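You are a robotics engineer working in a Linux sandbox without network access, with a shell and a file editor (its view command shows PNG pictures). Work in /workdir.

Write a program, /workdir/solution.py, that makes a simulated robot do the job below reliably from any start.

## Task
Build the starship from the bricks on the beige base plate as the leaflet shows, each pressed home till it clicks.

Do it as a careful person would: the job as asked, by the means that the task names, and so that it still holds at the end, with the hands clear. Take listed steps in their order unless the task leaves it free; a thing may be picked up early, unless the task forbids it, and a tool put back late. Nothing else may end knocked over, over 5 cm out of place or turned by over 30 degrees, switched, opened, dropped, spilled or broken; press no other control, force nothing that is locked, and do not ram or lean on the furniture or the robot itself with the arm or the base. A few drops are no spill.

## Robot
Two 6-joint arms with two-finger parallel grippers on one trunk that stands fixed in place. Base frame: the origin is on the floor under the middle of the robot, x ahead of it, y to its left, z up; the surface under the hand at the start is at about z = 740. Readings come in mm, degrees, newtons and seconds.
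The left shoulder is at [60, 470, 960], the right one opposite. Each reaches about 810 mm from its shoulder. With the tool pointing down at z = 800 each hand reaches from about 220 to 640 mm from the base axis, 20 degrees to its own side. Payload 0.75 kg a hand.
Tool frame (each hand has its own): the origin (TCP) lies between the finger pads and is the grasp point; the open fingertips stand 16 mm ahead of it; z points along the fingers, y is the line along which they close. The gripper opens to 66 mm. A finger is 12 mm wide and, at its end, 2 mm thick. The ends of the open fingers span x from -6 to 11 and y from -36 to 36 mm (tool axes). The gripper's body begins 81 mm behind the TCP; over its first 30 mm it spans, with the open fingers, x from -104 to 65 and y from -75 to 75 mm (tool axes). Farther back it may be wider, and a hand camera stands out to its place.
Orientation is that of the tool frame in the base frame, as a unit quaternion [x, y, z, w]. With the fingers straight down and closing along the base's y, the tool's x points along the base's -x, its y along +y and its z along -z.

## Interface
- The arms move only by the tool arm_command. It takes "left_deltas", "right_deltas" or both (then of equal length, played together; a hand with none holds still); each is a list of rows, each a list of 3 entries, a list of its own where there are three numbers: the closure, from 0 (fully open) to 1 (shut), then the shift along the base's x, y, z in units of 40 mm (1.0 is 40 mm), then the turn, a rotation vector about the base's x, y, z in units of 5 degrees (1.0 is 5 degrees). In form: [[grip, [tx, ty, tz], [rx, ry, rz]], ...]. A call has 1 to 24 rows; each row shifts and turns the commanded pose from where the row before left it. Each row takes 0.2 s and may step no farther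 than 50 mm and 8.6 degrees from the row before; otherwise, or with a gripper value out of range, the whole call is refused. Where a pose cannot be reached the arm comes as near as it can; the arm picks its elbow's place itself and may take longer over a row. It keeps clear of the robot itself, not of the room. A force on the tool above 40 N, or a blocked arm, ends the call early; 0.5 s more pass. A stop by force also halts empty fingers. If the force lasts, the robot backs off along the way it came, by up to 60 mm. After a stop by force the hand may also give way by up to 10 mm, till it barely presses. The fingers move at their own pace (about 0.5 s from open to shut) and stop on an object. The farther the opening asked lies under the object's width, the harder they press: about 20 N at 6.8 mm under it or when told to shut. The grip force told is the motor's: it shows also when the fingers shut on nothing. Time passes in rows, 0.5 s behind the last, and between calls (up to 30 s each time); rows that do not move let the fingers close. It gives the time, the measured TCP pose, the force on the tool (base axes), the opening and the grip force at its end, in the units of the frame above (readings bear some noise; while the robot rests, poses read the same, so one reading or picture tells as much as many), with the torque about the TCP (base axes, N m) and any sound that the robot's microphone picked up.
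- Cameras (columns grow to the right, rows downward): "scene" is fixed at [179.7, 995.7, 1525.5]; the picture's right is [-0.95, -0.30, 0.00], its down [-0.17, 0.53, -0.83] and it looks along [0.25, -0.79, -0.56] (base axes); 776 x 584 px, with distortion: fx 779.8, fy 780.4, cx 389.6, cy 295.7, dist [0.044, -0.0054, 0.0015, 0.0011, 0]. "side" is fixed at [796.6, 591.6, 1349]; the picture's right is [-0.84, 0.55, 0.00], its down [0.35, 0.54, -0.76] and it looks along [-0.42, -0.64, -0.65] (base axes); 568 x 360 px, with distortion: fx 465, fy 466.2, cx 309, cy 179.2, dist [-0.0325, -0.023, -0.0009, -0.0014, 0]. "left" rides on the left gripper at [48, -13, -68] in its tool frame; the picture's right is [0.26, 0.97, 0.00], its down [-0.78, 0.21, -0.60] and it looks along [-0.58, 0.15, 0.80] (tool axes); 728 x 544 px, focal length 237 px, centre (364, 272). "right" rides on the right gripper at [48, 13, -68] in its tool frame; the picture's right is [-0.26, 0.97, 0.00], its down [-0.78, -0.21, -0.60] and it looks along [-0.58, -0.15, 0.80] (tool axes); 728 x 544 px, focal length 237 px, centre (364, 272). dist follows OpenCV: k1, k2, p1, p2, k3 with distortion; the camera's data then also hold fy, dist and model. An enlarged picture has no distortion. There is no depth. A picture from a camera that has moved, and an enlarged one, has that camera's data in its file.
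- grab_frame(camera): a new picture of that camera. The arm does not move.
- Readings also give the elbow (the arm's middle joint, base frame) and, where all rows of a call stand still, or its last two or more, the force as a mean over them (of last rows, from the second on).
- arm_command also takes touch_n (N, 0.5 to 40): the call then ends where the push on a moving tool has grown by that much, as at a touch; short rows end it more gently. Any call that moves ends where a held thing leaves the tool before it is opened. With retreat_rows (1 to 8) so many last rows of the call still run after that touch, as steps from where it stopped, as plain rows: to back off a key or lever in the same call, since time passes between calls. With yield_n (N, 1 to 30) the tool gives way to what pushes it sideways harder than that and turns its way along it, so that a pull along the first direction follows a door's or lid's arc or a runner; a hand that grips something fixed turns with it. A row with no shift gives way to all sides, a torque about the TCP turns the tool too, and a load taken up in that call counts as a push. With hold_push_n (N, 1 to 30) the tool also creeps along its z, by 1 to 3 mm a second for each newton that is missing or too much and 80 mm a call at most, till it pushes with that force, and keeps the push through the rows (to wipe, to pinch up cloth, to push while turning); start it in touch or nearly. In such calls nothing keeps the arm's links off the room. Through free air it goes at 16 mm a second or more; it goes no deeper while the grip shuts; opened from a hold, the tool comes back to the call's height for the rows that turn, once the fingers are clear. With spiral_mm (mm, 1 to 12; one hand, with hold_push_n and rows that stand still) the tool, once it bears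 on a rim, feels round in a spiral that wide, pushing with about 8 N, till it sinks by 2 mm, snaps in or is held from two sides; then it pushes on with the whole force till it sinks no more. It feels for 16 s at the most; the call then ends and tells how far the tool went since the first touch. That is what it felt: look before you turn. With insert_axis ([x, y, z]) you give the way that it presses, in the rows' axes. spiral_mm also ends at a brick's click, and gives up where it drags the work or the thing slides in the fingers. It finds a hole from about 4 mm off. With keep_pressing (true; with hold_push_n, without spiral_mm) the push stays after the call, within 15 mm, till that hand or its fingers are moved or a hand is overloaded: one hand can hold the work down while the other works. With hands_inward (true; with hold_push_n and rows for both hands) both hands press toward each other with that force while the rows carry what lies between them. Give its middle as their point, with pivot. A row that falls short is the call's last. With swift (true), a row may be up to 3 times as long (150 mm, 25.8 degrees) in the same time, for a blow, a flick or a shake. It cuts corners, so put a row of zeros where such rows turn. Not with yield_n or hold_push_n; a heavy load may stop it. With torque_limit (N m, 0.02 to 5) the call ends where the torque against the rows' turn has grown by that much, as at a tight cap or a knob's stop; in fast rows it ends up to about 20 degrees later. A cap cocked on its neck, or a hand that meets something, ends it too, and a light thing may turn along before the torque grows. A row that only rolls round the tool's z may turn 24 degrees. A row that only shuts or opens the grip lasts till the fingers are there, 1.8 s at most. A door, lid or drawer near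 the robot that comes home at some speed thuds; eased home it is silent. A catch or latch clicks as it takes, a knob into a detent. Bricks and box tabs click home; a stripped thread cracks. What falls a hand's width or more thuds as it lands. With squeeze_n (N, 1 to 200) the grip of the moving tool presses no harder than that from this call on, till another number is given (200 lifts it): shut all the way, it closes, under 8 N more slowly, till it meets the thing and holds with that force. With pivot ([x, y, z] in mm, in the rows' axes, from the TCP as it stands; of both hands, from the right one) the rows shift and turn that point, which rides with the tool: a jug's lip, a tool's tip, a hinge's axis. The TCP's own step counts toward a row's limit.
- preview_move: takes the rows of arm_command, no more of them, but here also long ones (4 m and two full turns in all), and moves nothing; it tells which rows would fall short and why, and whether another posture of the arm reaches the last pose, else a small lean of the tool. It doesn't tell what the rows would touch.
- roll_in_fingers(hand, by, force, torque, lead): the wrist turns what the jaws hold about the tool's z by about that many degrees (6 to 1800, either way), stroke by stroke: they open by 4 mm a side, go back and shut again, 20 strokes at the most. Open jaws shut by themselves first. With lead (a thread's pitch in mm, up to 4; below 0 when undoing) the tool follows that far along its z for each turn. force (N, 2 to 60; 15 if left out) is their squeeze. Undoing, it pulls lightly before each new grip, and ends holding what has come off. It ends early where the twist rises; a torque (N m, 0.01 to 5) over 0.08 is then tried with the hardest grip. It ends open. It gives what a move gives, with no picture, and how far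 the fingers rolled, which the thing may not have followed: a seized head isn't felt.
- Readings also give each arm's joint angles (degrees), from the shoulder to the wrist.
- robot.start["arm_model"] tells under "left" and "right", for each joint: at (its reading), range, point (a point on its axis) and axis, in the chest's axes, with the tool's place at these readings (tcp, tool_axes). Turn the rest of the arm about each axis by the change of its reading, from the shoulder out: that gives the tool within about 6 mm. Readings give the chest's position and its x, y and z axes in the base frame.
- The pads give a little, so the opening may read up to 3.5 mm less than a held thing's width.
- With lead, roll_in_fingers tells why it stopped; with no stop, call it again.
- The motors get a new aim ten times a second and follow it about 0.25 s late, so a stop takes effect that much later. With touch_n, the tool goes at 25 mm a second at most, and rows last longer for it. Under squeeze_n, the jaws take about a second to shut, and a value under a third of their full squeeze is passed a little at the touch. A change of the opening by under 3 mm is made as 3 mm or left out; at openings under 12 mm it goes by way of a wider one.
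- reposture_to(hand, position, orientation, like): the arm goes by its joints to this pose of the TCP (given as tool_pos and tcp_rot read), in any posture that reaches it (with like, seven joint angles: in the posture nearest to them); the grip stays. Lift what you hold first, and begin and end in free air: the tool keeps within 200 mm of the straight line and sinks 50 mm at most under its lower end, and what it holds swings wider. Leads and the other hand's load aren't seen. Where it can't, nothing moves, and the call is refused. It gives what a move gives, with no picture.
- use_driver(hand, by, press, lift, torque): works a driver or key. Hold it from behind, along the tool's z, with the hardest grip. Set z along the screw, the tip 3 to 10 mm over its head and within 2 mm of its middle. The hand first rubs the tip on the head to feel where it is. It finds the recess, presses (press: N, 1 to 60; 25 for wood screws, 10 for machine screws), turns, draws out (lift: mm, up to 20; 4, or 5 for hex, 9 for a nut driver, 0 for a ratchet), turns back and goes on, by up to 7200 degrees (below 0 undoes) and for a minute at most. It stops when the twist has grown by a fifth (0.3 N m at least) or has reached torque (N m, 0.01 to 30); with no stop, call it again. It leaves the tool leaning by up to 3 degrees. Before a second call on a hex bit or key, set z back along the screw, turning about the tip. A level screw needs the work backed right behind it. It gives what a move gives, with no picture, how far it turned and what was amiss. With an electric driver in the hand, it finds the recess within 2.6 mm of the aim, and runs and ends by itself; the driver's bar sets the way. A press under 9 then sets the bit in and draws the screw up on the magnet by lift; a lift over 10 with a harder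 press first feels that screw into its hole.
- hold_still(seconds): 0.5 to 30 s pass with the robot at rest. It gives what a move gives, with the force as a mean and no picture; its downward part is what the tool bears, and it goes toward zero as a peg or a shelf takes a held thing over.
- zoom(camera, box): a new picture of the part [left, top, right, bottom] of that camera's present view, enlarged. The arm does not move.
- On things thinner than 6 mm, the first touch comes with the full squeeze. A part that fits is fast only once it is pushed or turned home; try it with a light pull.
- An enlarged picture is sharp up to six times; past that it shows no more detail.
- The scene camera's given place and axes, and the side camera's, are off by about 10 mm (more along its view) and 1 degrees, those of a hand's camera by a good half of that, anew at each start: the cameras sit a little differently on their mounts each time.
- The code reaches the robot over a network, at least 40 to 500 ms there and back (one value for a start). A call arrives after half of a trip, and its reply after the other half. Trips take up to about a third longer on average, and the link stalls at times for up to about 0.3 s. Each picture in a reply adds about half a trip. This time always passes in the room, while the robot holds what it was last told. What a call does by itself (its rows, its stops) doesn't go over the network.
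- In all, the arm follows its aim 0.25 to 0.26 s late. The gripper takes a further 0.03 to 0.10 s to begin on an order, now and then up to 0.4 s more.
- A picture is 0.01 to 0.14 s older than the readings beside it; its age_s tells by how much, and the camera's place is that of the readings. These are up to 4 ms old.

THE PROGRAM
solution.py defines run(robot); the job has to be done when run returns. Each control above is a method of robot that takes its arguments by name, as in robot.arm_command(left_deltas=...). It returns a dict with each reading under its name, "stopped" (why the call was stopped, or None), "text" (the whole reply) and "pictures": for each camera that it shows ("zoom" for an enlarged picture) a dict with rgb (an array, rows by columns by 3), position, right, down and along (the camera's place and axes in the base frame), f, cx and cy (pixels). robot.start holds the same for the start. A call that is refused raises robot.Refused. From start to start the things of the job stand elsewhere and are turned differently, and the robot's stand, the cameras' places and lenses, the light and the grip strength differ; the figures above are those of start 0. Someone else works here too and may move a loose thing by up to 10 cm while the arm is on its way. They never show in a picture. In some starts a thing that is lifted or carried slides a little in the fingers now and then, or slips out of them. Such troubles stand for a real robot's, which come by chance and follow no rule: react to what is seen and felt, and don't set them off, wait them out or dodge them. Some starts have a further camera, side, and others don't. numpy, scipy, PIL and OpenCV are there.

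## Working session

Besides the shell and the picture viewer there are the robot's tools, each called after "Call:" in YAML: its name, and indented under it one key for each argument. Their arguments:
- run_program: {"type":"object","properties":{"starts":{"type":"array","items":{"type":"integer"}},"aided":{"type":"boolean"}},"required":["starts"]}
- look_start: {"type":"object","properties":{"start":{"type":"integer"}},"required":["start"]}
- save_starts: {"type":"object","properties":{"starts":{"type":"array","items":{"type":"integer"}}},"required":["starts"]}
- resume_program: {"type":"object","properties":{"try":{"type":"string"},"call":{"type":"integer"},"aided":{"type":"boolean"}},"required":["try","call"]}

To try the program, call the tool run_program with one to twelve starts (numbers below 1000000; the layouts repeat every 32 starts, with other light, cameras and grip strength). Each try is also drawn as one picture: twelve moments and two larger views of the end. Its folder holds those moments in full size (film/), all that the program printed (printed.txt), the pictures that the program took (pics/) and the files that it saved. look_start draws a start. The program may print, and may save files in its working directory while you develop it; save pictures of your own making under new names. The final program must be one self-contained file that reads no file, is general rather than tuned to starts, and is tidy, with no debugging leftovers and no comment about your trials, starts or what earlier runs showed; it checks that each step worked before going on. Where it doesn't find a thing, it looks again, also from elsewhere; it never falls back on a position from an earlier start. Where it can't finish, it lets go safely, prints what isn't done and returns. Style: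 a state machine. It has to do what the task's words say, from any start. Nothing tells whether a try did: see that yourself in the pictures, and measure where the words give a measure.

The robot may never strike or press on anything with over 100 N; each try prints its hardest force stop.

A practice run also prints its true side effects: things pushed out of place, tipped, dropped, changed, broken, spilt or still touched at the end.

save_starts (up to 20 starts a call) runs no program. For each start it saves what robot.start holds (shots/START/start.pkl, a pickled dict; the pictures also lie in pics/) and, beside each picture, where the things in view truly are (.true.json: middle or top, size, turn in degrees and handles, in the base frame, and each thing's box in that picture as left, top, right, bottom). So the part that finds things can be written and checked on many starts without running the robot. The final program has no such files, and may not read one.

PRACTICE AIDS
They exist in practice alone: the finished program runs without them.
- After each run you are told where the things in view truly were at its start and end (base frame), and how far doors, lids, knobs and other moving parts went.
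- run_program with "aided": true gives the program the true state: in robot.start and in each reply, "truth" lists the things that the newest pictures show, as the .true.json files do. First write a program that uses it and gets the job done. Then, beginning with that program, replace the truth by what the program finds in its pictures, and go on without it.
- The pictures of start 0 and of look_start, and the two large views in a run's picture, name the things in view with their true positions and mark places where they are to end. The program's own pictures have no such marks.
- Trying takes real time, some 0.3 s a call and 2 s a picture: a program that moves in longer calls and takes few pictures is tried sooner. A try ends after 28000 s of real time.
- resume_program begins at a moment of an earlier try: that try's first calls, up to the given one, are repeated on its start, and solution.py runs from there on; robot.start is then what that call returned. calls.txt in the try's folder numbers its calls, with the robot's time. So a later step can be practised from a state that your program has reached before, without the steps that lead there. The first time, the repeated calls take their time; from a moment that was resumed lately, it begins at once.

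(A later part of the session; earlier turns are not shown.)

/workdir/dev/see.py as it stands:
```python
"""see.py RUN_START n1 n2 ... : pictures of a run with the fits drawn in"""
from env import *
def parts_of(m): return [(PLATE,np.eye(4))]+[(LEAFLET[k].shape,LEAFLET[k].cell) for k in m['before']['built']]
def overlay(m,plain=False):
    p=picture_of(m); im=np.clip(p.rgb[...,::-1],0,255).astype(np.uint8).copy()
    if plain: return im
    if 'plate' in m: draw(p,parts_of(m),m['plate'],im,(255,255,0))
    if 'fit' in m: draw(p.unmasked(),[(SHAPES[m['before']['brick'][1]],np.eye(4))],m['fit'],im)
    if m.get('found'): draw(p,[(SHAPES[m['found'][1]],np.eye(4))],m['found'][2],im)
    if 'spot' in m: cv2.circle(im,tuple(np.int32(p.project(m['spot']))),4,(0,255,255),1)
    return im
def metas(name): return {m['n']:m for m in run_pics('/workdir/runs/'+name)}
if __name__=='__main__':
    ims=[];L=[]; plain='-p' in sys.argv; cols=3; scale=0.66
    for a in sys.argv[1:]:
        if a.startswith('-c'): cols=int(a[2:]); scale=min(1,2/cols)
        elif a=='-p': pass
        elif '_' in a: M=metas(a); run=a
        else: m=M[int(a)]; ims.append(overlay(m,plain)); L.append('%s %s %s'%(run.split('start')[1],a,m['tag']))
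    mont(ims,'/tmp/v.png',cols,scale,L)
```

```bash
cd /workdir; awk '/LAY_OUT/{f=1} f' runs/033_start4/log.txt | cut -c1-200 | head -70
```

```text
[105] LAY_OUT t=228 
[105]    home [-17. -17.   0.   0.   0.   0.] cost 2.7 missing []
[105] CHOOSE t=228 lean [('dark grey 2x4', array([ 343., -101.,  752.]), array([ 0.4,  0.2, -0.9])), ('red 2x2 slope', array([543., 302., 750.]), array([ 0.6,  0.3, -0.8])), ('white 2x3 slope', array(
[105] INSPECT t=228 dark grey 2x4 for None at [ 343. -101.  752.]: right cost 8.8 tilt 2 heading -22 twist 0 opening 24
[106]      travel miss [-3.1  2.2 -5.4  0.1  1.2  0.3] joints [ 18. -19. 124.  -1.  72.  14.]
[109]    id 109 [ 343. -101.  752.] dark grey 2x4 0.78 [-0.4 -0.5 -0.6] down [ 0.4  0.2 -0.9] 1.3s
[109] GRASP t=240 dark grey 2x4 for None at [ 343. -102.  752.]: right cost 8.9 tilt 1 heading -22 twist 0 opening 24 corr [ 0.2 -0.1 -0.5]
[115]    settle True 0 [-0.   0.6 -0.1  0.1  0.2 -0. ]
[118]    hold True 0.71 [-0.2  0.1  0.3 -1.2 -0.5  0.7] y 0.10 w 14.8 29.1
[118] SET_DOWN t=251 
[118]    setting_down 9.5 [ 412. -130.  769.] tilt -20 heading -14
[120]    RELEASE_AT 2x4 face from [ 0.4  0.2 -0.9] angle 0.6 y 0.02 tilt -19 fall 0.2 [ 406.5 -127.6  754.3]
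[123]    id 123 [ 406. -128.  754.] dark grey 2x4 0.92 [ 0.2 -0.2 -2.7] down [ 0.  -0.1 -1. ] 1.2s
[123] CHOOSE t=260 lean [('red 2x2 slope', array([543., 302., 750.]), array([ 0.6,  0.3, -0.8])), ('white 2x3 slope', array([624., 143., 749.]), array([-0. , -0.6, -0.8]))] 2
[123] INSPECT t=260 red 2x2 slope for None at [543. 302. 750.]: left cost 11.3 tilt 11 heading -111 twist 0 opening 24
[128]    id 128 [543. 302. 750.] none 5.3s
[128] LOST t=273 
[128] SURVEY t=273 [-0.8  0.   0.   1.1  1.9  2. ] [ 1.2  0.1  0.3 -2.6 -0.7 -7.2]
[131] IDENTIFY t=285 
[133]    id 133 [543. 302. 746.] red 2x2 slope 0.83 [-0.3 -1.1  5.1] down [ 0.7  0.3 -0.7] 2.3s
[133] CHOOSE t=288 lean [('white 2x3 slope', array([624., 143., 749.]), array([-0. , -0.6, -0.8])), ('red 2x2 slope', array([543., 301., 751.]), array([ 0.7,  0.3, -0.7]))] 2
[133] INSPECT t=288 red 2x2 slope for None at [543. 301. 751.]: left cost 12.4 tilt 10 heading -112 twist 0 opening 24
[135]    id 135 [543. 301. 751.] red 2x2 slope 0.88 [-0.6 -0.6 -0.1] down [ 0.7  0.3 -0.7] 1.8s
[135] GRASP t=296 red 2x2 slope for None at [542. 301. 751.]: left cost 12.5 tilt 11 heading -113 twist 0 opening 24 corr [ 0.  -0.1 -0.1]
[141]    settle True 0 [ 1.  -0.2 -0.7  0.1  0.  -0. ]
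[144]    hold True 0.88 [-0.5  0.3  2.2 -0.2  2.2 -0.4] y 0.34 w 14.8 28.9
[144] SET_DOWN t=307 
[144]    setting_down 10.9 [391.  83. 773.] tilt -20 heading -120
[146]    RELEASE_AT 2x2 slope face from [ 0.7  0.3 -0.7] angle 12.5 y 0.01 tilt -20 fall -2.5 [392.6  86.9 752.9]
[149]    id 149 [393.  87. 754.] red 2x2 slope 0.88 [ 0.5  1.6 -0.1] down [ 0.  0. -1.] 1.2s
[149] CHOOSE t=317 lean [('white 2x3 slope', array([624., 143., 749.]), array([-0. , -0.6, -0.8]))] 1
[149] INSPECT t=317 white 2x3 slope for None at [624. 143. 749.]: left cost 36.5 tilt 32 heading -35 twist 48 opening 43
[150]      travel miss [ 4.8 -0.6  9.9 -0.4 -1.   0. ] joints [ 24.  57.  56.  28.  41. -35.]
[151]    id 151 [624. 143. 749.] white 2x3 slope 0.77 [-0.1 -0.  -0.3] down [-0.  -0.6 -0.8] 1.3s
[151] GRASP t=324 white 2x3 slope for None at [624. 143. 749.]: left cost 36.8 tilt 31 heading -34 twist 48 opening 44 corr [ 0.3 -0.2 -0.3]
[158]    settle True 1 [-0.7 -0.  -0.6 -1.4  0.5 -0.2]
[159] MISSED t=333 
[162]    id 162 [624. 143. 749.] none 1.4s
[162] LOST t=337 
[162] SURVEY t=337 [-0.8  0.   0.   1.1  1.9  2. ] [ 1.2  0.1  0.3 -2.6 -0.7 -7.2]
[164] IDENTIFY t=341 
[165]      travel miss [-1.2  1.8 -6.8  0.4  0.2 -0.2] joints [29. 48. 56. -0. 52. -4.]
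[166]    id 166 [624. 143. 746.] none 1.5s
[168]    id 168 [654.  36. 746.] white 2x3 slope 0.94 [ 10.4 -10.4  -1.8] down [ 0.4 -0.   0.9] 1.5s
[168] CHOOSE t=349 lean [] 0
[168] FINISH t=349 
[170] built 0 t=356 real=642 grasp=3 missed=1 set_down=2 dropped=0 lost=2 search=0 regrip=0 land=0 hook=0 level=0 press=0 lift_off=0 tug=0 tamp=0 stop=0
[170] {'reposture_to': 14, 'reposture_to#': 12, 'arm_command': 213, 'arm_command#': 83, 'zoom': 79, 'zoom#': 75} cpu 98 23:11:00
```

```bash
cd /workdir/dev; python3 see.py -c3 033_start4 151 154 156 162 168 033_start26 154 2>&1 | tail -3; awk -F'[][]' '$2>=151 && $2<=177' ../runs/033_start26/log.txt | cut -c1-200; sed -n 152,162p ../runs/033_start4/calls.txt | cut -c1-200
```

```text
    else: m=M[int(a)]; ims.append(overlay(m,plain)); L.append('%s %s %s'%(run.split('start')[1],a,m['tag']))
            ~^^^^^^^^
KeyError: 154
[151]    id 151 [ 478. -212.  754.] white 2x4 0.76 [-0.9 -1.8  3.4] down [ 0.1  0.  -1. ] 1.1s
[151] CHOOSE t=358 lean [('white 2x3 slope', array([498., 382., 751.]), array([-0.6, -0. , -0.8]))] 1
[151] INSPECT t=358 white 2x3 slope for None at [498. 382. 751.]: left cost 9.6 tilt -14 heading 53 twist 0 opening 24
[155]    id 155 [498. 382. 751.] white 2x3 slope 0.67 [ 0.5 -0.  -1.4] down [-0.7 -0.  -0.8] 3.5s
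[155] GRASP t=369 white 2x3 slope for None at [498. 381. 752.]: left cost 10.0 tilt -15 heading 54 twist 0 opening 24 corr [-0.   0.2 -1.5]
[161]    settle True 0 [-0.3  0.4 -0.7 -0.   0.2  0. ]
[164]    hold True 0.74 [-0.2 -0.1 -0.1  0.3 -0.9 -0.1] y -0.10 w 14.6 32.9
[164] SET_DOWN t=385 
[164]    setting_down 10.5 [550. 136. 771.] tilt 20 heading -30
[165]      STOPPED stopped in row 12 (left hand): the held thing left the tool; the commanded pose is now the measured one
[165]      text stopped in row 12 (left hand): the held thing left the tool; the commanded pose is now the measured one
[165] DROPPED t=390 
[167] LOST t=393 
[168]      resync
[171]    find_plate True [0.2 0.1 0.1 0.1 0.2 0. ]
[171] SURVEY t=399 [ 1.1  0.5 -0.1 -4.  -1.7  0.5] [-1.3  0.1 -0.1  3.3 -1.3  3.1]
[173] IDENTIFY t=403 
[175]    id 175 [550. 170. 754.] none 1.3s
[177]    id 177 [550. 224. 754.] white 2x3 slope 0.82 [-11.2   2.   -2. ] down [ 0.  0. -1.] 1.4s
[177] CHOOSE t=412 lean [] 0
[177] INSPECT t=412 red 2x2 slope for None at [304. -10. 745.]: left cost 19.4 tilt 24 heading -2 twist 0 opening 24
152 326.4 s arm_command
153 327.4 s arm_command
154 329.2 s arm_command
155 329.3 s zoom
156 331.1 s arm_command
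157 331.2 s zoom
158 332.3 s arm_command
159 333.7 s arm_command
160 335.2 s arm_command
161 337.0 s arm_command
162 337.1 s zoom
```

```bash
cd /workdir; wc -l src/*; ls dev | head -100; cat build.sh
```

```text
    91 src/a_base.py
   156 src/b_shapes.py
   259 src/c_picture.py
   391 src/d_arm.py
   235 src/e_finding.py
   366 src/f_chart.py
   309 src/g_plan.py
   635 src/h_build.py
  2442 total
_resume.py
an7.py
an7b.py
an7c.py
an7d.py
an8.py
an9.py
base0.py
bias.py
body1.py
body2.py
body3.py
body4.py
body5.py
col1.py
col2.py
col3.py
col4.py
col5.py
col6.py
coll.py
common1.py
crop.py
crop2.py
data.py
dry.py
ed.py
env.py
err1.py
err2.py
exp1.py
exp10.py
exp11.py
exp12.py
exp13.py
exp14.py
exp15.py
exp16.py
exp17.py
exp2.py
exp3.py
exp33.py
exp4.py
exp5.py
exp6.py
exp7.py
exp8.py
exp9.py
fing1.py
flip1.py
flip2.py
flip3.py
g1.py
geo1.py
guard.py
hold1.py
hold2.py
id2.py
ident.py
ident1.py
ident2.py
ident3.py
ident4.py
k1.py
kin0.py
lab.py
last.py
lean1.py
mkresume.py
mont.py
p1.py
p2.py
plate1.py
pre.py
quick.py
s1.py
s2.py
s3.py
s4.py
s5.py
see.py
short.py
slope1.py
smoke.py
smoke2.py
snap.py
summ.py
t1.py
timing.py
tr1.py
trace.py
truth.py
v1.py
v2.py
v3.py
v4.py
#!/bin/bash
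# usage: build.sh [dev files appended after src]
cd /workdir; cat src/*.py "$@" > solution.py; python3 -m py_compile solution.py && wc -l solution.py
```

```bash
cd /workdir; cat src/h_build.py | sed -n 1,480p
```

```text
# ---------------------------------------------------------------------------
# The state machine
# ---------------------------------------------------------------------------

TIME_LIMIT = 6000.0
CELLS = [np.array([x, y, BOARD_Z]) for y, xs in ((-450, (320, 480, 640)), (-150, (640, 480, 320)),
                                                 (150, (320, 480, 640)), (450, (640, 480, 320))) for x in xs]
FARTHEST = 780.0            # from a shoulder, that a brick can be taken
BOTTOM = -Z * HEIGHT / 2
ENGAGED = 1.0               # how high a brick stands on its studs once they have entered it
DIPPED = 1.4                # how low its pivot is once the corner has dipped between them


def around(point, half_x, half_y):
    return point + box_corners((-half_x, -half_y, 0), (half_x, half_y, 0))


def backed_off(tool, distance):
    """The tool raised square to the line along which its fingers close."""
    return shifted(tool, distance * unit(Z - tool[:3, 1] * tool[2, 1]))


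def believable(seen, known, eye):
    """A pose as seen, with no more change in depth than its change across the view bears out."""
    step, sight = (seen - known)[:3, 3], unit(known[:3, 3] - eye)
    most = 1.7 * np.linalg.norm(np.cross(step, sight))
    return shifted(seen, (np.clip(step @ sight, -most, most) - step @ sight) * sight)


class Seat:
    """How a brick stands to its place on the plate, in the frame of that place."""

    def __init__(self, place, brick, eye):
        self.pose = inverse(place) @ brick
        self.height = self.offset(BOTTOM)[2]
        angles = turn_of(self.pose[:3, :3])
        self.yaw, self.tilt = angles[2], np.linalg.norm(angles[:2])
        self.sight = apply(self.pose, BOTTOM) - apply(inverse(place), eye)

    def offset(self, point):
        return apply(self.pose, point) - point

    def misfit(self, height):
        """Its sideways offset if it stands that high; a picture tells depth less well than the rest."""
        return np.linalg.norm((self.offset(BOTTOM) - self.sight * (self.height - height) / self.sight[2])[:2])


class Builder:
    """Each state is a method that returns the next state:

    calibrate_cameras > calibrate_arms > survey > identify > lay_out > choose > inspect > grasp > weigh > decide, then
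    set_down > choose, or approach > land > hook > level > press > release > verify (> tamp > verify) > accept > choose.
    A brick that doesn't go on leads to lift_off > decide; one that isn't where it should be to lost, or search, > survey.
    The last part, or the last try, leads to finish.
    """

    def __init__(self, robot):
        self.sounds, self.tries = Counter(), Counter()      # both since the last part was done
        self.arms = [Arm(robot, side, self.sounds) for side in ("left", "right")]
        self.arm, self.scene = self.arms[0], Scene()
        self.planner = Planner(self.scene, self.arms)
        self.cells, self.suspects, self.spots = CELLS, [], []       # where to look: roughly, at any rate, if need be
        self.home = self.last_place = self.plan = self.correction = None
        self.held = self.cell = self.corner = self.seat = self.touched_at = None
        self.on_studs = False       # the held brick may have taken hold of studs
        self.unsure = False         # a brick has popped loose, and a later click may be its own

    def run(self):
        state = self.calibrate_cameras
        while state is not None:
            try:
                state = state()
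            except Dropped:
                state = self.dropped
            except (self.arm.robot.Refused, ValueError, cv2.error):
                state = self.recover if self.again("recover", 6) else None
            if state is not None and not self.arm.loaded and self.arm.reply["time"] > TIME_LIMIT:
                state = self.finish
        for part in LEAFLET:
            if part not in self.scene.built:
                print(f"Not done: {part}.")

    def again(self, name, limit):
        """Counts a try; tells whether it is within the limit."""
        self.tries[name] += 1
        return self.tries[name] <= limit

    @property
    def clicked(self):
        return self.sounds["click"] > self.sounds["pop"]

    # ---- Moving and looking ----

    def travel(self, target):
        load = [apply(self.held, self.plan.brick.shape.extremes)] if self.arm.loaded else []
        return any(self.arm.travel(target, self.scene.ceiling, load, clearance) for clearance in (20.0, 60.0))

    def park(self):
        target = pose(tool_rotation(0), (300, 400 * self.arm.sign, 980))
        if self.arm.tool[2, 3] < 900:
            self.travel(target)
        self.arm.swing(target)

    def use(self, arm):
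        if arm is not self.arm:
            self.park()
            self.arm = arm

    def nearest_arm(self, point):
        return min(self.arms, key=lambda arm: np.linalg.norm(point - arm.chain.shoulder) - 15 * (arm is self.arm))

    def face(self, point, distance, tilt=12, swing=0.0):
        """Takes the hand camera to where it sees a point from this distance, clear of the fingers."""
        arm, tools, costs = self.arm, [], []
        for angle, share in itertools.product(range(tilt, 56, 3), (1.0, 0.5, 0.0)):
            rotation = tool_rotation(arm.chain.bearing(point) + share * swing, angle)
            tools.append(pose(rotation, point - rotation @ (distance * turn(-Y * 12) @ Z + arm.mount[:3, 3])))
            costs.append(0.1 * angle - 12 * share + max(arm.chain.bends(tools[-1])[1] - MAX_STRETCH, 0))
        if not arm.loaded:
            arm.set_opening(FULL_OPENING)
        self.travel(tools[(arm.chain.strain(np.array(tools)).clip(max=HOPELESS) + costs).argmin()])

    def look(self, points):
        """A picture around the points, without the brick in the hand."""
        picture = self.arm.look(points)
        if self.arm.loaded:
            picture = picture.without([apply(self.arm.tool @ self.held, self.plan.brick.shape.extremes)], 0.5)
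        return picture

    def find_plate(self):
        """Looks for the plate near its last place, then farther off. Returns the picture that shows it, or None."""
        scene = self.scene
        for distance, reach, swing in ((210, 25, 0), (330, 110, 0), (330, 110, -35), (330, 110, 35)):
            self.face(scene.plate[:3, 3], distance, swing=swing)
            picture = self.look(around(scene.plate[:3, 3], 70 + reach, 70 + reach))
            fit = search_plate(picture, scene.parts(), levelled(scene.plate), reach)
            if fit.share > 0.5 and fit.outline > 0.5:
                if np.linalg.norm(difference(fit.pose, scene.plate)[:2]) > 30:
                    self.home = levelled(fit.pose)
                scene.plate = fit.pose
                return picture
        return None

    def track(self, picture, guess):
        """Follows the plate in a picture from close by."""
        parts = self.scene.parts()
        fit = count_studs(picture, parts, track_plate(picture, parts, guess), guess)
        if fit.share < 0.55 or fit.outline < 0.55:
            fit = max(fit, search_plate(picture, parts, guess, 20), key=lambda f: f.score)
        if fit.share > 0.42:
            self.scene.plate = fit.pose
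        return fit.share > 0.42

    def measure_hold(self, guesses=(), blockers=()):
        """Finds from a close-up how the brick sits in the fingers; without guesses, whether it has slid in them."""
        arm, brick = self.arm, self.plan.brick
        picture = arm.look(apply(arm.tool @ self.held, 1.5 * brick.shape.corners)).unmasked()
        blockers, starts = [*arm.fingers(0.8), *blockers], guesses or [self.held]
        before = rate_pose(picture, [(brick.shape, np.eye(4))], arm.tool @ self.held, blockers)
        steps = [np.zeros(6)] + [sign * step for step in np.diag([2.5, 0, 2.5, 0, 8, 0])[[0, 2, 4]] for sign in (1, -1)]
        fit = Fit(before.pose)
        for step, start in itertools.product(steps, starts):
            fit = max(fit, fit_brick(picture, brick, arm.tool @ nudged(start, step), blockers), key=lambda f: f.score)
            if not guesses and fit.share > brick.share - 0.08:
                break
        if fit.share > 0.4 and (guesses or fit.share > before.share + 0.04):
            seen = fit.pose if guesses else believable(fit.pose, before.pose, picture.eye)
            self.held, brick.share = inverse(arm.tool) @ seen, fit.share
        return fit.share > 0.4

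    def watch(self, wide=False):
        """Measures the held brick against its place on the plate."""
        arm, scene, guess = self.arm, self.scene, self.scene.plate
        if self.touched_at is not None:
            guess = shifted(guess, (apply(arm.tool @ self.held, BOTTOM) - self.touched_at) * (0.5, 0.5, 0))
        near = pose(turn(Z * heading_of(-arm.tool[:3, 0])), apply(guess @ self.cell, BOTTOM))
        region = apply(guess, PLATE_CORNERS) if wide else apply(near, box_corners((-55, -48, 0), (25, 48, 0)))
        picture = self.look(region)
        seen = self.track(picture, guess) & self.measure_hold(blockers=scene.blockers())
        self.seat = Seat(scene.plate @ self.cell, arm.tool @ self.held, picture.eye)
        self.touched_at = apply(arm.tool @ self.held, BOTTOM) if self.seat.height < 8 else None
        return seen

    def over_cell(self, height, outward, lean=1.0):
        """The tool's pose with the brick leaning on its low corner, which is so far above and outside its place."""
        leaned = leaning(self.plan.brick.shape, self.corner, lean)
        return self.scene.plate @ self.cell @ shifted(leaned, np.r_[outward * self.corner, height]) @ inverse(self.held)

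    def pry(self):
        """Rolls the held brick off the studs, toward the plate's middle; bearing down keeps the plate flat."""
        arm, foot = self.arm, apply(self.arm.tool @ self.held, BOTTOM)
        across = unit(arm.tool[:3, 1] * (1, 1, 0))
        across *= np.copysign(1, (self.scene.plate[:3, 3] - foot) @ across)
        edge = apply(inverse(arm.tool), foot + across * (arm.opening + 1) / 2)
        arm.push(8, edge, pause=0)
        arm.turn_about(edge, np.outer((4, 8, 13, 18, 18, 18), np.cross(Z, across)))
        arm.push(0, edge)

    def lifts_plate(self):
        """Raises the held brick off the studs. Tells whether the plate came along, and if so sets it down again."""
        arm, scene = self.arm, self.scene
        start, plate = arm.tool, scene.plate
        foot = apply(inverse(plate) @ start @ self.held, BOTTOM)
        arm.glide(shifted(start, Z * 14), stride=4, learn=False)
        found = self.track(self.look(apply(plate, PLATE_CORNERS)), plate)
        self.on_studs = not found or (apply(scene.plate, foot) - apply(plate, foot))[2] > 5
        if self.on_studs:
            scene.plate = plate
            arm.glide(shifted(start, -Z), stride=4, learn=False)
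        return self.on_studs

    def seen_in_place(self, picture):
        scene, brick = self.scene, self.plan.brick
        brick.pose = scene.plate @ self.cell
        fit = fit_brick(picture, brick, brick.pose, scene.blockers())
        self.seat = Seat(brick.pose, fit.pose, picture.eye)
        return fit.share > 0.4 and self.seat.misfit(0.5) < 1.5 and abs(self.seat.yaw) < 6 and self.seat.tilt < 8

    def let_go(self, opening):
        arm = self.arm
        if arm.loaded:
            self.plan.brick.pose = arm.tool @ self.held
        arm.loaded = self.on_studs = False
        arm.move_fingers(min(opening, FULL_OPENING), squeeze_n=200)
        arm.glide(backed_off(arm.tool, 40), stride=10, learn=False)

    def note_brick(self, picture, spot, reach, known=None, leaning=()):
        """Puts the brick that a picture shows near a spot on record, in place of the known one. Returns it or None."""
        scene = self.scene
        brick = scene.identify(picture, spot, reach, known, leaning if known is None else [known.shape])
        if known in scene.bricks:
            scene.bricks.remove(known)
        if brick is None:
            self.last_place = spot
            return None
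        if known is not None:
            brick.moves, brick.failed = known.moves, known.failed
        seen, brick.pose = brick.pose, scene.rested(brick, picture.eye)
        self.correction = seen[:3, 3] - brick.pose[:3, 3]
        scene.bricks.append(brick)
        return brick

    def note_released(self):
        """Looks where the brick lies that the hand has just let go."""
        brick = self.plan.brick
        brick.moves += 1
        place = brick.pose[:3, 3]
        found = self.note_brick(self.arm.look(around(place, 50, 50)), place, 20, brick)
        return self.choose if found else self.lost

    def glance(self, spots):
        """Notes the bricks that are in plain view at these spots, looking at several from one place."""
        scene = self.scene
        while spots := [spot for spot in spots if not scene.explains(spot)]:
            first = min(spots, key=lambda spot: np.linalg.norm(spot - self.arm.tool[:3, 3])
                        + 1000 * (self.nearest_arm(spot) is not self.arm))
            group = [spot for spot in spots if np.linalg.norm(spot - first) < 150]
            spots = [spot for spot in spots if np.linalg.norm(spot - first) >= 150]
            self.use(self.nearest_arm(first))
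            self.face((np.min(group, axis=0) + np.max(group, axis=0)) / 2, 240)
            for spot in itertools.filterfalse(scene.explains, group):
                picture = self.arm.look(around(spot, 50, 50))
                brick = self.note_brick(picture, spot, 20)
                if brick and not picture.shows(apply(brick.pose, brick.shape.outline + 7 * unit(brick.shape.outline))).all():
                    scene.bricks.remove(brick)

    def strays(self):
        """The spots where something loose lies on the plate."""
        self.use(self.nearest_arm(self.scene.plate[:3, 3]))
        picture = self.find_plate()
        return [] if picture is None else self.scene.strays(picture)

    # ---- States: getting to know the robot and the table ----

    def calibrate_cameras(self):
        for self.arm in self.arms:
            self.park()
        for self.arm in self.arms:
            for heading in (0, 40, -40):
                self.arm.swing(pose(tool_rotation(heading, 0.4 * abs(heading)), (300, 400 * self.arm.sign, 980)))
                if self.arm.calibrate_camera():
                    break
        return self.calibrate_arms

    def calibrate_arms(self):
        """Both arms look at the plate from several sides; their joint readings are corrected to agree."""
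        if not self.again("calibrate", 4):
            return self.finish
        scene, views, misfits = self.scene, [], []
        scene.plate, turned = None, 20 * (self.tries["calibrate"] - 1)
        for arm in sorted(self.arms, key=lambda arm: arm is not self.arm):
            self.use(arm)
            arm.set_opening(FULL_OPENING)
            self.travel(pose(tool_rotation((turned - 30) * arm.sign, 10), (430 - 2 * turned, 100 * arm.sign, 1030)))
            spotted = spot_plate(arm.zoom([0, 0, *arm.lens.size]))
            if spotted is not None and scene.plate is not None:
                spotted = max(spotted @ yawed((0, 90, 180, 270)), key=lambda p: p[:3, 0] @ scene.plate[:3, 0])
            scene.plate = scene.plate if spotted is None else spotted
            if scene.plate is None:
                return self.calibrate_arms
            for distance, tilt, swing in ((290, 0, 0), (210, 10, -40), (210, 10, 40), (240, 30, 0), (180, -10, 0)):
                reach = 20 if sum(view[0] is arm for view in views) > 1 else 40
                self.face(scene.plate[:3, 3], distance, tilt, swing)
                picture = arm.look(apply(scene.plate, PLATE_CORNERS * (0.9 + reach / 100)))
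                fit = search_plate(picture, scene.parts(), scene.plate, reach)
                if fit.share > 0.5:
                    views.append((arm, arm.joints, inverse(picture.camera) @ fit.pose))
                    scene.plate, misfits = calibrate_joints(self.arms, views, scene.plate)
        if min(sum(view[0] is arm for view in views) for arm in self.arms) < 3 or np.median(misfits) > 3.5:
            return self.calibrate_arms
        return self.survey

    def survey(self):
        """Charts the table, or a part of it, and marks the spots where something small lies."""
        scene, chart, searches = self.scene, Chart(), self.tries["search"]
        for cell in sorted(self.cells, key=lambda cell: cell[1] * self.arm.sign < 0):
            self.use(self.nearest_arm(cell))
            self.face(cell, 330, 0, -(0.5, 0.0, 1.0)[searches % 3] * self.arm.chain.bearing(cell))
            chart.add(self.arm.look(around(cell, 125, 160)), cell)
        if self.cells is CELLS:
            scene.take_over(chart)
        if scene.board is None:
            return self.search
        ignored = scene.clutter | scene.taken(4) | chart.filled(apply(scene.plate, PLATE.corners), 8)
        spots = [scene.on_ground(spot) for spot in chart.spots(ignored, 0.05 if searches < 2 else 0.02)[:45]]
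        self.spots = [spot for spot in spots if np.linalg.norm(spot - self.nearest_arm(spot).chain.shoulder) < FARTHEST]
        return self.identify

    def identify(self):
        """Finds out what lies at the spots. Those that stay unclear get a close look while a brick is missing."""
        scene, searches = self.scene, self.tries["search"]
        if self.home is None and not searches:
            self.glance(self.spots)
        on_ship = [scene.on_top(apply(scene.plate, part.cell[:3, 3])) for part in scene.built[::-1] if searches]
        for index, spot in enumerate(self.suspects + self.spots + on_ship):
            if (index < len(self.suspects) or scene.missing()) and not scene.explains(spot):
                self.use(self.nearest_arm(spot))
                self.face(spot, 170, swing=(0, -30, 30)[searches % 3])
                self.note_brick(self.arm.look(around(spot, 50, 50)), spot, 20, leaning=scene.missing())
        if self.home is not None:
            return self.choose
        return self.search if not searches and any(map(scene.surplus, LEAFLET)) else self.lay_out

    def lay_out(self):
        """Chooses which way the ship points on the plate, and where the plate is kept while it is built."""
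        self.scene.plate, self.home = self.planner.lay_out()
        return self.choose

    def lost(self):
        """Looks for a brick around the place where it was last."""
        scene, place = self.scene, self.last_place
        if not self.again("lost", 8):
            return self.search
        self.cells, self.suspects = [np.r_[place[:2], BOARD_Z]], []
        if np.linalg.norm((place - scene.plate[:3, 3])[:2]) < 150:
            self.suspects = self.strays()
        self.suspects.append(scene.on_top(place))
        return self.survey

    def search(self):
        """Looks everywhere for what is missing; what is doubtful, and every other time all, is identified afresh."""
        if not self.again("search", 5):
            return self.finish
        scene = self.scene
        doubtful = [brick for brick in scene.bricks if self.tries["search"] % 2 == 0 or scene.surplus(brick) > 0]
        scene.bricks = [brick for brick in scene.bricks if brick not in doubtful]
        self.cells = CELLS
        self.suspects = self.strays() + sorted((brick.pose[:3, 3] for brick in doubtful), key=lambda place: place[1])
        return self.survey

    # ---- States: taking a brick ----

    def choose(self):
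        """Picks the easiest part of the step that is due, unless another brick has to be moved first."""
        scene = self.scene
        left = [part for part in LEAFLET if part not in scene.built]
        if not left or not self.again("choose", 25):
            return self.finish
        options = [(brick, part) for part in left for brick in scene.bricks
                   if part.step == left[0].step and same_kind(brick, part)]
        strays = [brick for brick in scene.bricks if scene.on_plate(brick)]
        if strays:
            options = [option for option in options if strays == [option[0]]] or [(brick, None) for brick in strays]
        plans = [plan for plan in itertools.starmap(self.planner.picking, options) if plan.cost < np.inf]
        if not plans or scene.surplus(plans[0].brick) > 0 and self.tries["search"] < 1:
            return self.search
        self.plan = min(plans, key=lambda plan: plan.cost + 0.3 * (plan.arm is not self.arm) + 30 * max(0.75 - plan.brick.share, 0))
        if self.plan.cramped and self.again("clear", 3):
            plans = [self.planner.picking(brick, None) for brick in scene.neighbours(self.plan.brick)]
            self.plan = min([plan for plan in plans if plan.cost < np.inf and not plan.cramped],
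                            key=lambda plan: plan.cost, default=self.plan)
        self.tries["inspect"] = 0
        return self.inspect

    def inspect(self):
        """Makes sure of the brick from just above it, and plans the grip anew."""
        plan, place = self.plan, self.plan.brick.pose[:3, 3]
        self.use(plan.arm)
        self.arm.set_opening(min(max(plan.opening, 44.0), FULL_OPENING))
        if not self.travel(backed_off(plan.brick.pose @ plan.askew, 32)):
            plan.brick.failed.append(plan.brick.pose @ plan.askew)
        brick = self.note_brick(self.arm.look(around(place, 42, 42)), place, 16, plan.brick)
        if brick is None:
            return self.lost
        if not same_kind(brick, plan.brick) or self.scene.on_plate(brick) != self.scene.on_plate(plan.brick):
            return self.choose
        self.plan = self.planner.picking(brick, plan.part, self.arm, 1 + 12 * self.tries["inspect"])
        if self.plan.cost == np.inf or self.plan.cramped > plan.cramped and self.again("cramped", 2):
            return self.choose
        change = difference(brick.pose @ self.plan.askew, plan.brick.pose @ plan.askew)
        if self.plan.arm is self.arm and np.linalg.norm(change[3:]) < 20:
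            return self.grasp
        return self.inspect if self.again("inspect", 3) else self.choose

    def grasp(self):
        plan, arm, brick = self.plan, self.arm, self.plan.brick
        seen = shifted(brick.pose, self.correction)
        arm.glide(backed_off(seen @ plan.askew, 28), pause=0)
        arm.move_fingers(min(plan.opening, FULL_OPENING))
        for height in (13.0, 1.0):
            if not arm.glide(backed_off(seen @ plan.askew, height), stride=5):
                return self.missed
            fit = fit_brick(arm.look(apply(seen, 1.6 * brick.shape.corners)).unmasked(), brick, seen, arm.fingers())
            if fit.share < 0.4:
                return self.missed
            seen = pose(seen[:3, :3], fit.pose[:3, 3])
        arm.settle(seen @ plan.askew, TIPS, np.array([2.0, 2.0, 0.9, 3, 3, 5]), rounds=5)
        arm.move_fingers(0.0)
        if arm.opening < 7:
            return self.missed
        self.held, self.correction = inverse(plan.held), inverse(arm.tool) @ seen
        self.scene.bricks.remove(brick)
        arm.loaded, self.on_studs = True, self.scene.on_plate(brick) and brick.pose[2, 2] > 0.99
        return self.weigh

    def missed(self):
        plan = self.plan
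        plan.brick.failed.append(plan.brick.pose @ plan.askew)
        self.let_go(plan.opening)
        return self.note_released()

    def weigh(self):
        """Lifts the brick and sees how it sits in the fingers."""
        arm, taken_at = self.arm, self.arm.tool
        if self.on_studs:
            self.pry()
            if self.lifts_plate():
                return self.missed
        arm.glide_through([shifted(arm.tool, Z * 6), shifted(taken_at, Z * 28)], stride=7)
        if not self.measure_hold([self.held, self.correction]):
            arm.glide(taken_at, stride=7)
            return self.missed
        self.tries["approach"] = self.tries["tamp"] = 0
        return self.decide

    def decide(self):
        """Whether the brick can be pressed on as it sits in the fingers, or had better be put down first."""
        plan, arm = self.plan, self.arm
        if plan.part is None:
            return self.set_down
        cost, self.cell = (column[0] for column in self.planner.placing(arm, inverse(self.held)[None], plan.part))
        if cost > SET_DOWN and cost >= self.planner.setting_down(arm, plan.brick, self.held, plan.part)[0]:
            return self.set_down
        return self.approach

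    def set_down(self):
        """Puts the brick on a free spot, turned so that it is easier to take from there."""
        arm, brick = self.arm, self.plan.brick
        target = self.planner.setting_down(arm, brick, self.held, self.plan.part)[1]
        if not self.travel(shifted(target, Z * 14)) and self.again("set down", 3):
            brick.failed.append(target)
            return self.set_down
        arm.glide(shifted(target, -Z), stride=4, learn=False)
        self.let_go(arm.opening + 12)
        brick.pose = self.scene.fallen(brick)
        return self.note_released()

    def dropped(self):
```

```bash
cd /workdir; sed -n 480,640p src/h_build.py
```

```text
    def dropped(self):
        """The brick has left the fingers: it is looked for below them."""
        self.last_place = apply(self.arm.tool, self.held[:3, 3])
        self.let_go(RELEASE_OPENING)
        return self.lost

    # ---- States: pressing it on ----

    def approach(self):
        """Brings the brick over its place and finds the plate beneath it."""
        held, corners = self.held, self.planner.low_corners(self.arm, self.held, self.plan.part, self.cell)
        self.corner, self.touched_at = corners[self.tries["approach"] // 2 % len(corners)], None
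        if not self.again("approach", 6):
            return self.regrip
        self.travel(self.over_cell(26, 2.0))
        if not self.watch(wide=True):
            return self.regrip if self.find_plate() is None else self.decide
        slid = np.linalg.norm(difference(self.held, held) / (1, 1, 1, 3, 3, 3))
        return self.land if slid < 1.5 else self.decide

    def regrip(self):
        """The brick doesn't go on with this grip, so another will be preferred."""
        self.planner.failed.append(self.scene.plate @ self.cell @ inverse(self.held))
        return self.set_down

    def land(self):
        """Comes down leaning, so that the low corner dips between the studs a little outside its place."""
        arm, self.on_studs, self.tries["hook"] = self.arm, True, 0
        clear = 1.1 + 1.6 * np.abs(self.scene.away_from_neighbour(self.plan.part) @ self.cell[:3, :2])
        arm.glide(self.over_cell(8, clear), stride=4)
        arm.glide_through([self.over_cell(4, clear), self.over_cell(-1.2, np.minimum(clear, 1.4))], stride=2.7, learn=False)
        return self.hook if self.watch() else self.lift_off

    def hook(self):
        """Draws the low corner in against its stud; if it hasn't dipped, it is first moved over the gap."""
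        pivot = pivot_of(self.plan.brick.shape, self.corner)
        offset = self.seat.offset(pivot)
        outward, dipped = offset[:2] * self.corner, offset[2] < DIPPED
        if dipped and np.abs(outward + 0.05).max() < 0.45 + 0.13 * self.tries["hook"]:
            return self.level
        if offset[2] > 4.5 or np.abs(outward).max() > 4.5 or not self.again("hook", 5):
            return self.lift_off
        goal = np.minimum(outward, 0) - 0.9 if dipped and outward.min() > -0.6 else 0.9
        self.arm.slide(apply(self.held, pivot), (self.scene.plate @ self.cell)[:3, :2] @ ((goal - outward) * self.corner))
        return self.hook if self.watch() else self.lift_off

    def level(self):
        """Rights the brick about its low corner under a light load, and twists it if the studs don't enter."""
        arm, shape = self.arm, self.plan.brick.shape
        arm.glide_through([self.over_cell(-3.0, -0.5, lean) for lean in np.linspace(1, 0, 7)], learn=False)
        for twists_left in (2, 1, 0):
            if not self.watch():
                return self.lift_off
            if self.seat.misfit(ENGAGED) < 0.45 and abs(self.seat.yaw) < 1.3 and self.seat.height < 1.5:
                return self.press
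            if self.clicked and self.seat.misfit(0.5) < 1.5:
                return self.release
            if self.seat.misfit(STUD_HEIGHT) > 1.1 or self.seat.height > 3:
                break
            if twists_left:
                arm.wiggle(apply(self.held, BOTTOM), Z * (6 - 0.7 * shape.length), -Z * self.seat.yaw)
        return self.press if self.seat.misfit(ENGAGED) < 1.0 and self.seat.height < 3 else self.lift_off

    def press(self):
        """Bears down on the brick till it clicks, is well on its studs, or slides in the fingers."""
        arm, held, point = self.arm, self.held, apply(self.held, BOTTOM)
        for force in (15, 21):
            if self.clicked or not arm.push(force, point) or self.clicked or not self.watch():
                break
            if self.seat.height > 1.3 and (force > 15 or self.seat.misfit(STUD_HEIGHT) > 0.6):
                arm.push(2, point)
                return self.lift_off
            if np.linalg.norm(difference(self.held, held)[:3]) > 1.0 or self.seat.height < 0.8 < self.plan.brick.shape.length - 2:
                break
        arm.push(2, point)
        return self.release

    def lift_off(self):
        """Takes the brick up for another try, unless it turns out that the studs have entered it."""
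        return self.release if self.lifts_plate() else self.decide

    def release(self):
        """Lets go; if the plate has wandered, it is first slid back by the brick, in a grip too light to pry."""
        arm, scene = self.arm, self.scene
        drift = difference(self.home, scene.plate) * (1, 1, 0, 0, 0, 1)
        if max(np.linalg.norm(drift[:2]) / 12, abs(drift[5]) / 7) > (1 if self.cell[2, 3] < HEIGHT else 2):
            on_hand = inverse(arm.tool) @ scene.plate
            arm.move_fingers(0.0, squeeze_n=6)
            arm.glide(nudged(scene.plate, drift + (0, 0, 1.5, 0, 0, 0)) @ inverse(on_hand), stride=3, learn=False)
            scene.plate = arm.tool @ on_hand
        self.let_go(RELEASE_OPENING + 2 * (self.plan.brick.shape.form == "round"))
        return self.verify

    def verify(self):
        """A part is done when it has clicked and is seen in its place."""
        scene, brick = self.scene, self.plan.brick
        picture = self.arm.look(apply(scene.plate, PLATE_CORNERS))
        if not (self.track(picture.without([apply(brick.pose, brick.shape.extremes)], 1.0), scene.plate)
                and self.seen_in_place(picture)):
            picture = self.find_plate()
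            if picture is None:
                return self.finish
            if not self.seen_in_place(picture):
                return self.note_released()
        return self.accept if self.clicked and (self.tries["tamp"] or not self.unsure) else self.tamp

    def tamp(self):
        """Presses on the brick with the fingertips, rocking them; after a pop, also on the parts around it."""
        arm, scene = self.arm, self.scene
        ways = self.planner.tampings(arm, self.plan.part, self.cell, scene.built if self.sounds["pop"] else [])
        if not self.again("tamp", len(ways)):
            return self.accept if self.sounds["click"] or self.seat.misfit(0) < 0.45 else self.note_released()
        tool, point, forces = ways[self.tries["tamp"] - 1]
        step = arm.miss(scene.plate @ tool, point)
        if np.linalg.norm(step[:3]) > 60 or np.linalg.norm(step[3:]) > 25:
            self.travel(shifted(scene.plate @ tool, Z * 34))
            self.track(arm.look(apply(scene.plate, PLATE_CORNERS)), scene.plate)
        target, clicks = scene.plate @ tool, self.sounds["click"]
        arm.move_fingers(TAMP_OPENING)
        arm.glide_through([shifted(target, Z * 20), shifted(target, Z * 7)], stride=8)
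        arm.settle(shifted(target, Z * 5), point, np.array([1.2, 1.2, 2.5, 3, 3, 5]), rounds=4)
        arm.glide(shifted(target, -Z * 2.5), stride=3, learn=False)
        for force in forces:
            if not arm.push(force, point) or self.sounds["click"] > clicks:
                break
            if not arm.wiggle(point, 5 * np.cross(target[:3, 1], Z)) or self.sounds["click"] > clicks:
                break
        arm.push(0, point, pause=0)
        arm.glide(shifted(target, Z * 20), stride=12, learn=False, pause=0)
        arm.set_opening(44.0)
        self.travel(backed_off(scene.plate @ self.cell @ inverse(self.held), 40))
        return self.verify

    def accept(self):
        self.scene.built.append(self.plan.part)
        self.unsure |= not self.clicked
        for record in (self.sounds, self.tries, self.planner.failed):
            record.clear()
        return self.choose

    def recover(self):
        """A move was refused or a picture made no sense: what is held is put down, and the table is looked over."""
        self.arm.aim_guessed = True
        if self.arm.loaded:
            return self.missed if self.on_studs else self.set_down
        if self.tries["recover"] > 3:
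            return self.finish
        return self.calibrate_arms if self.home is None else self.search

    def finish(self):
        """Takes the hands away."""
        self.park()


def run(robot):
    Builder(robot).run()
```

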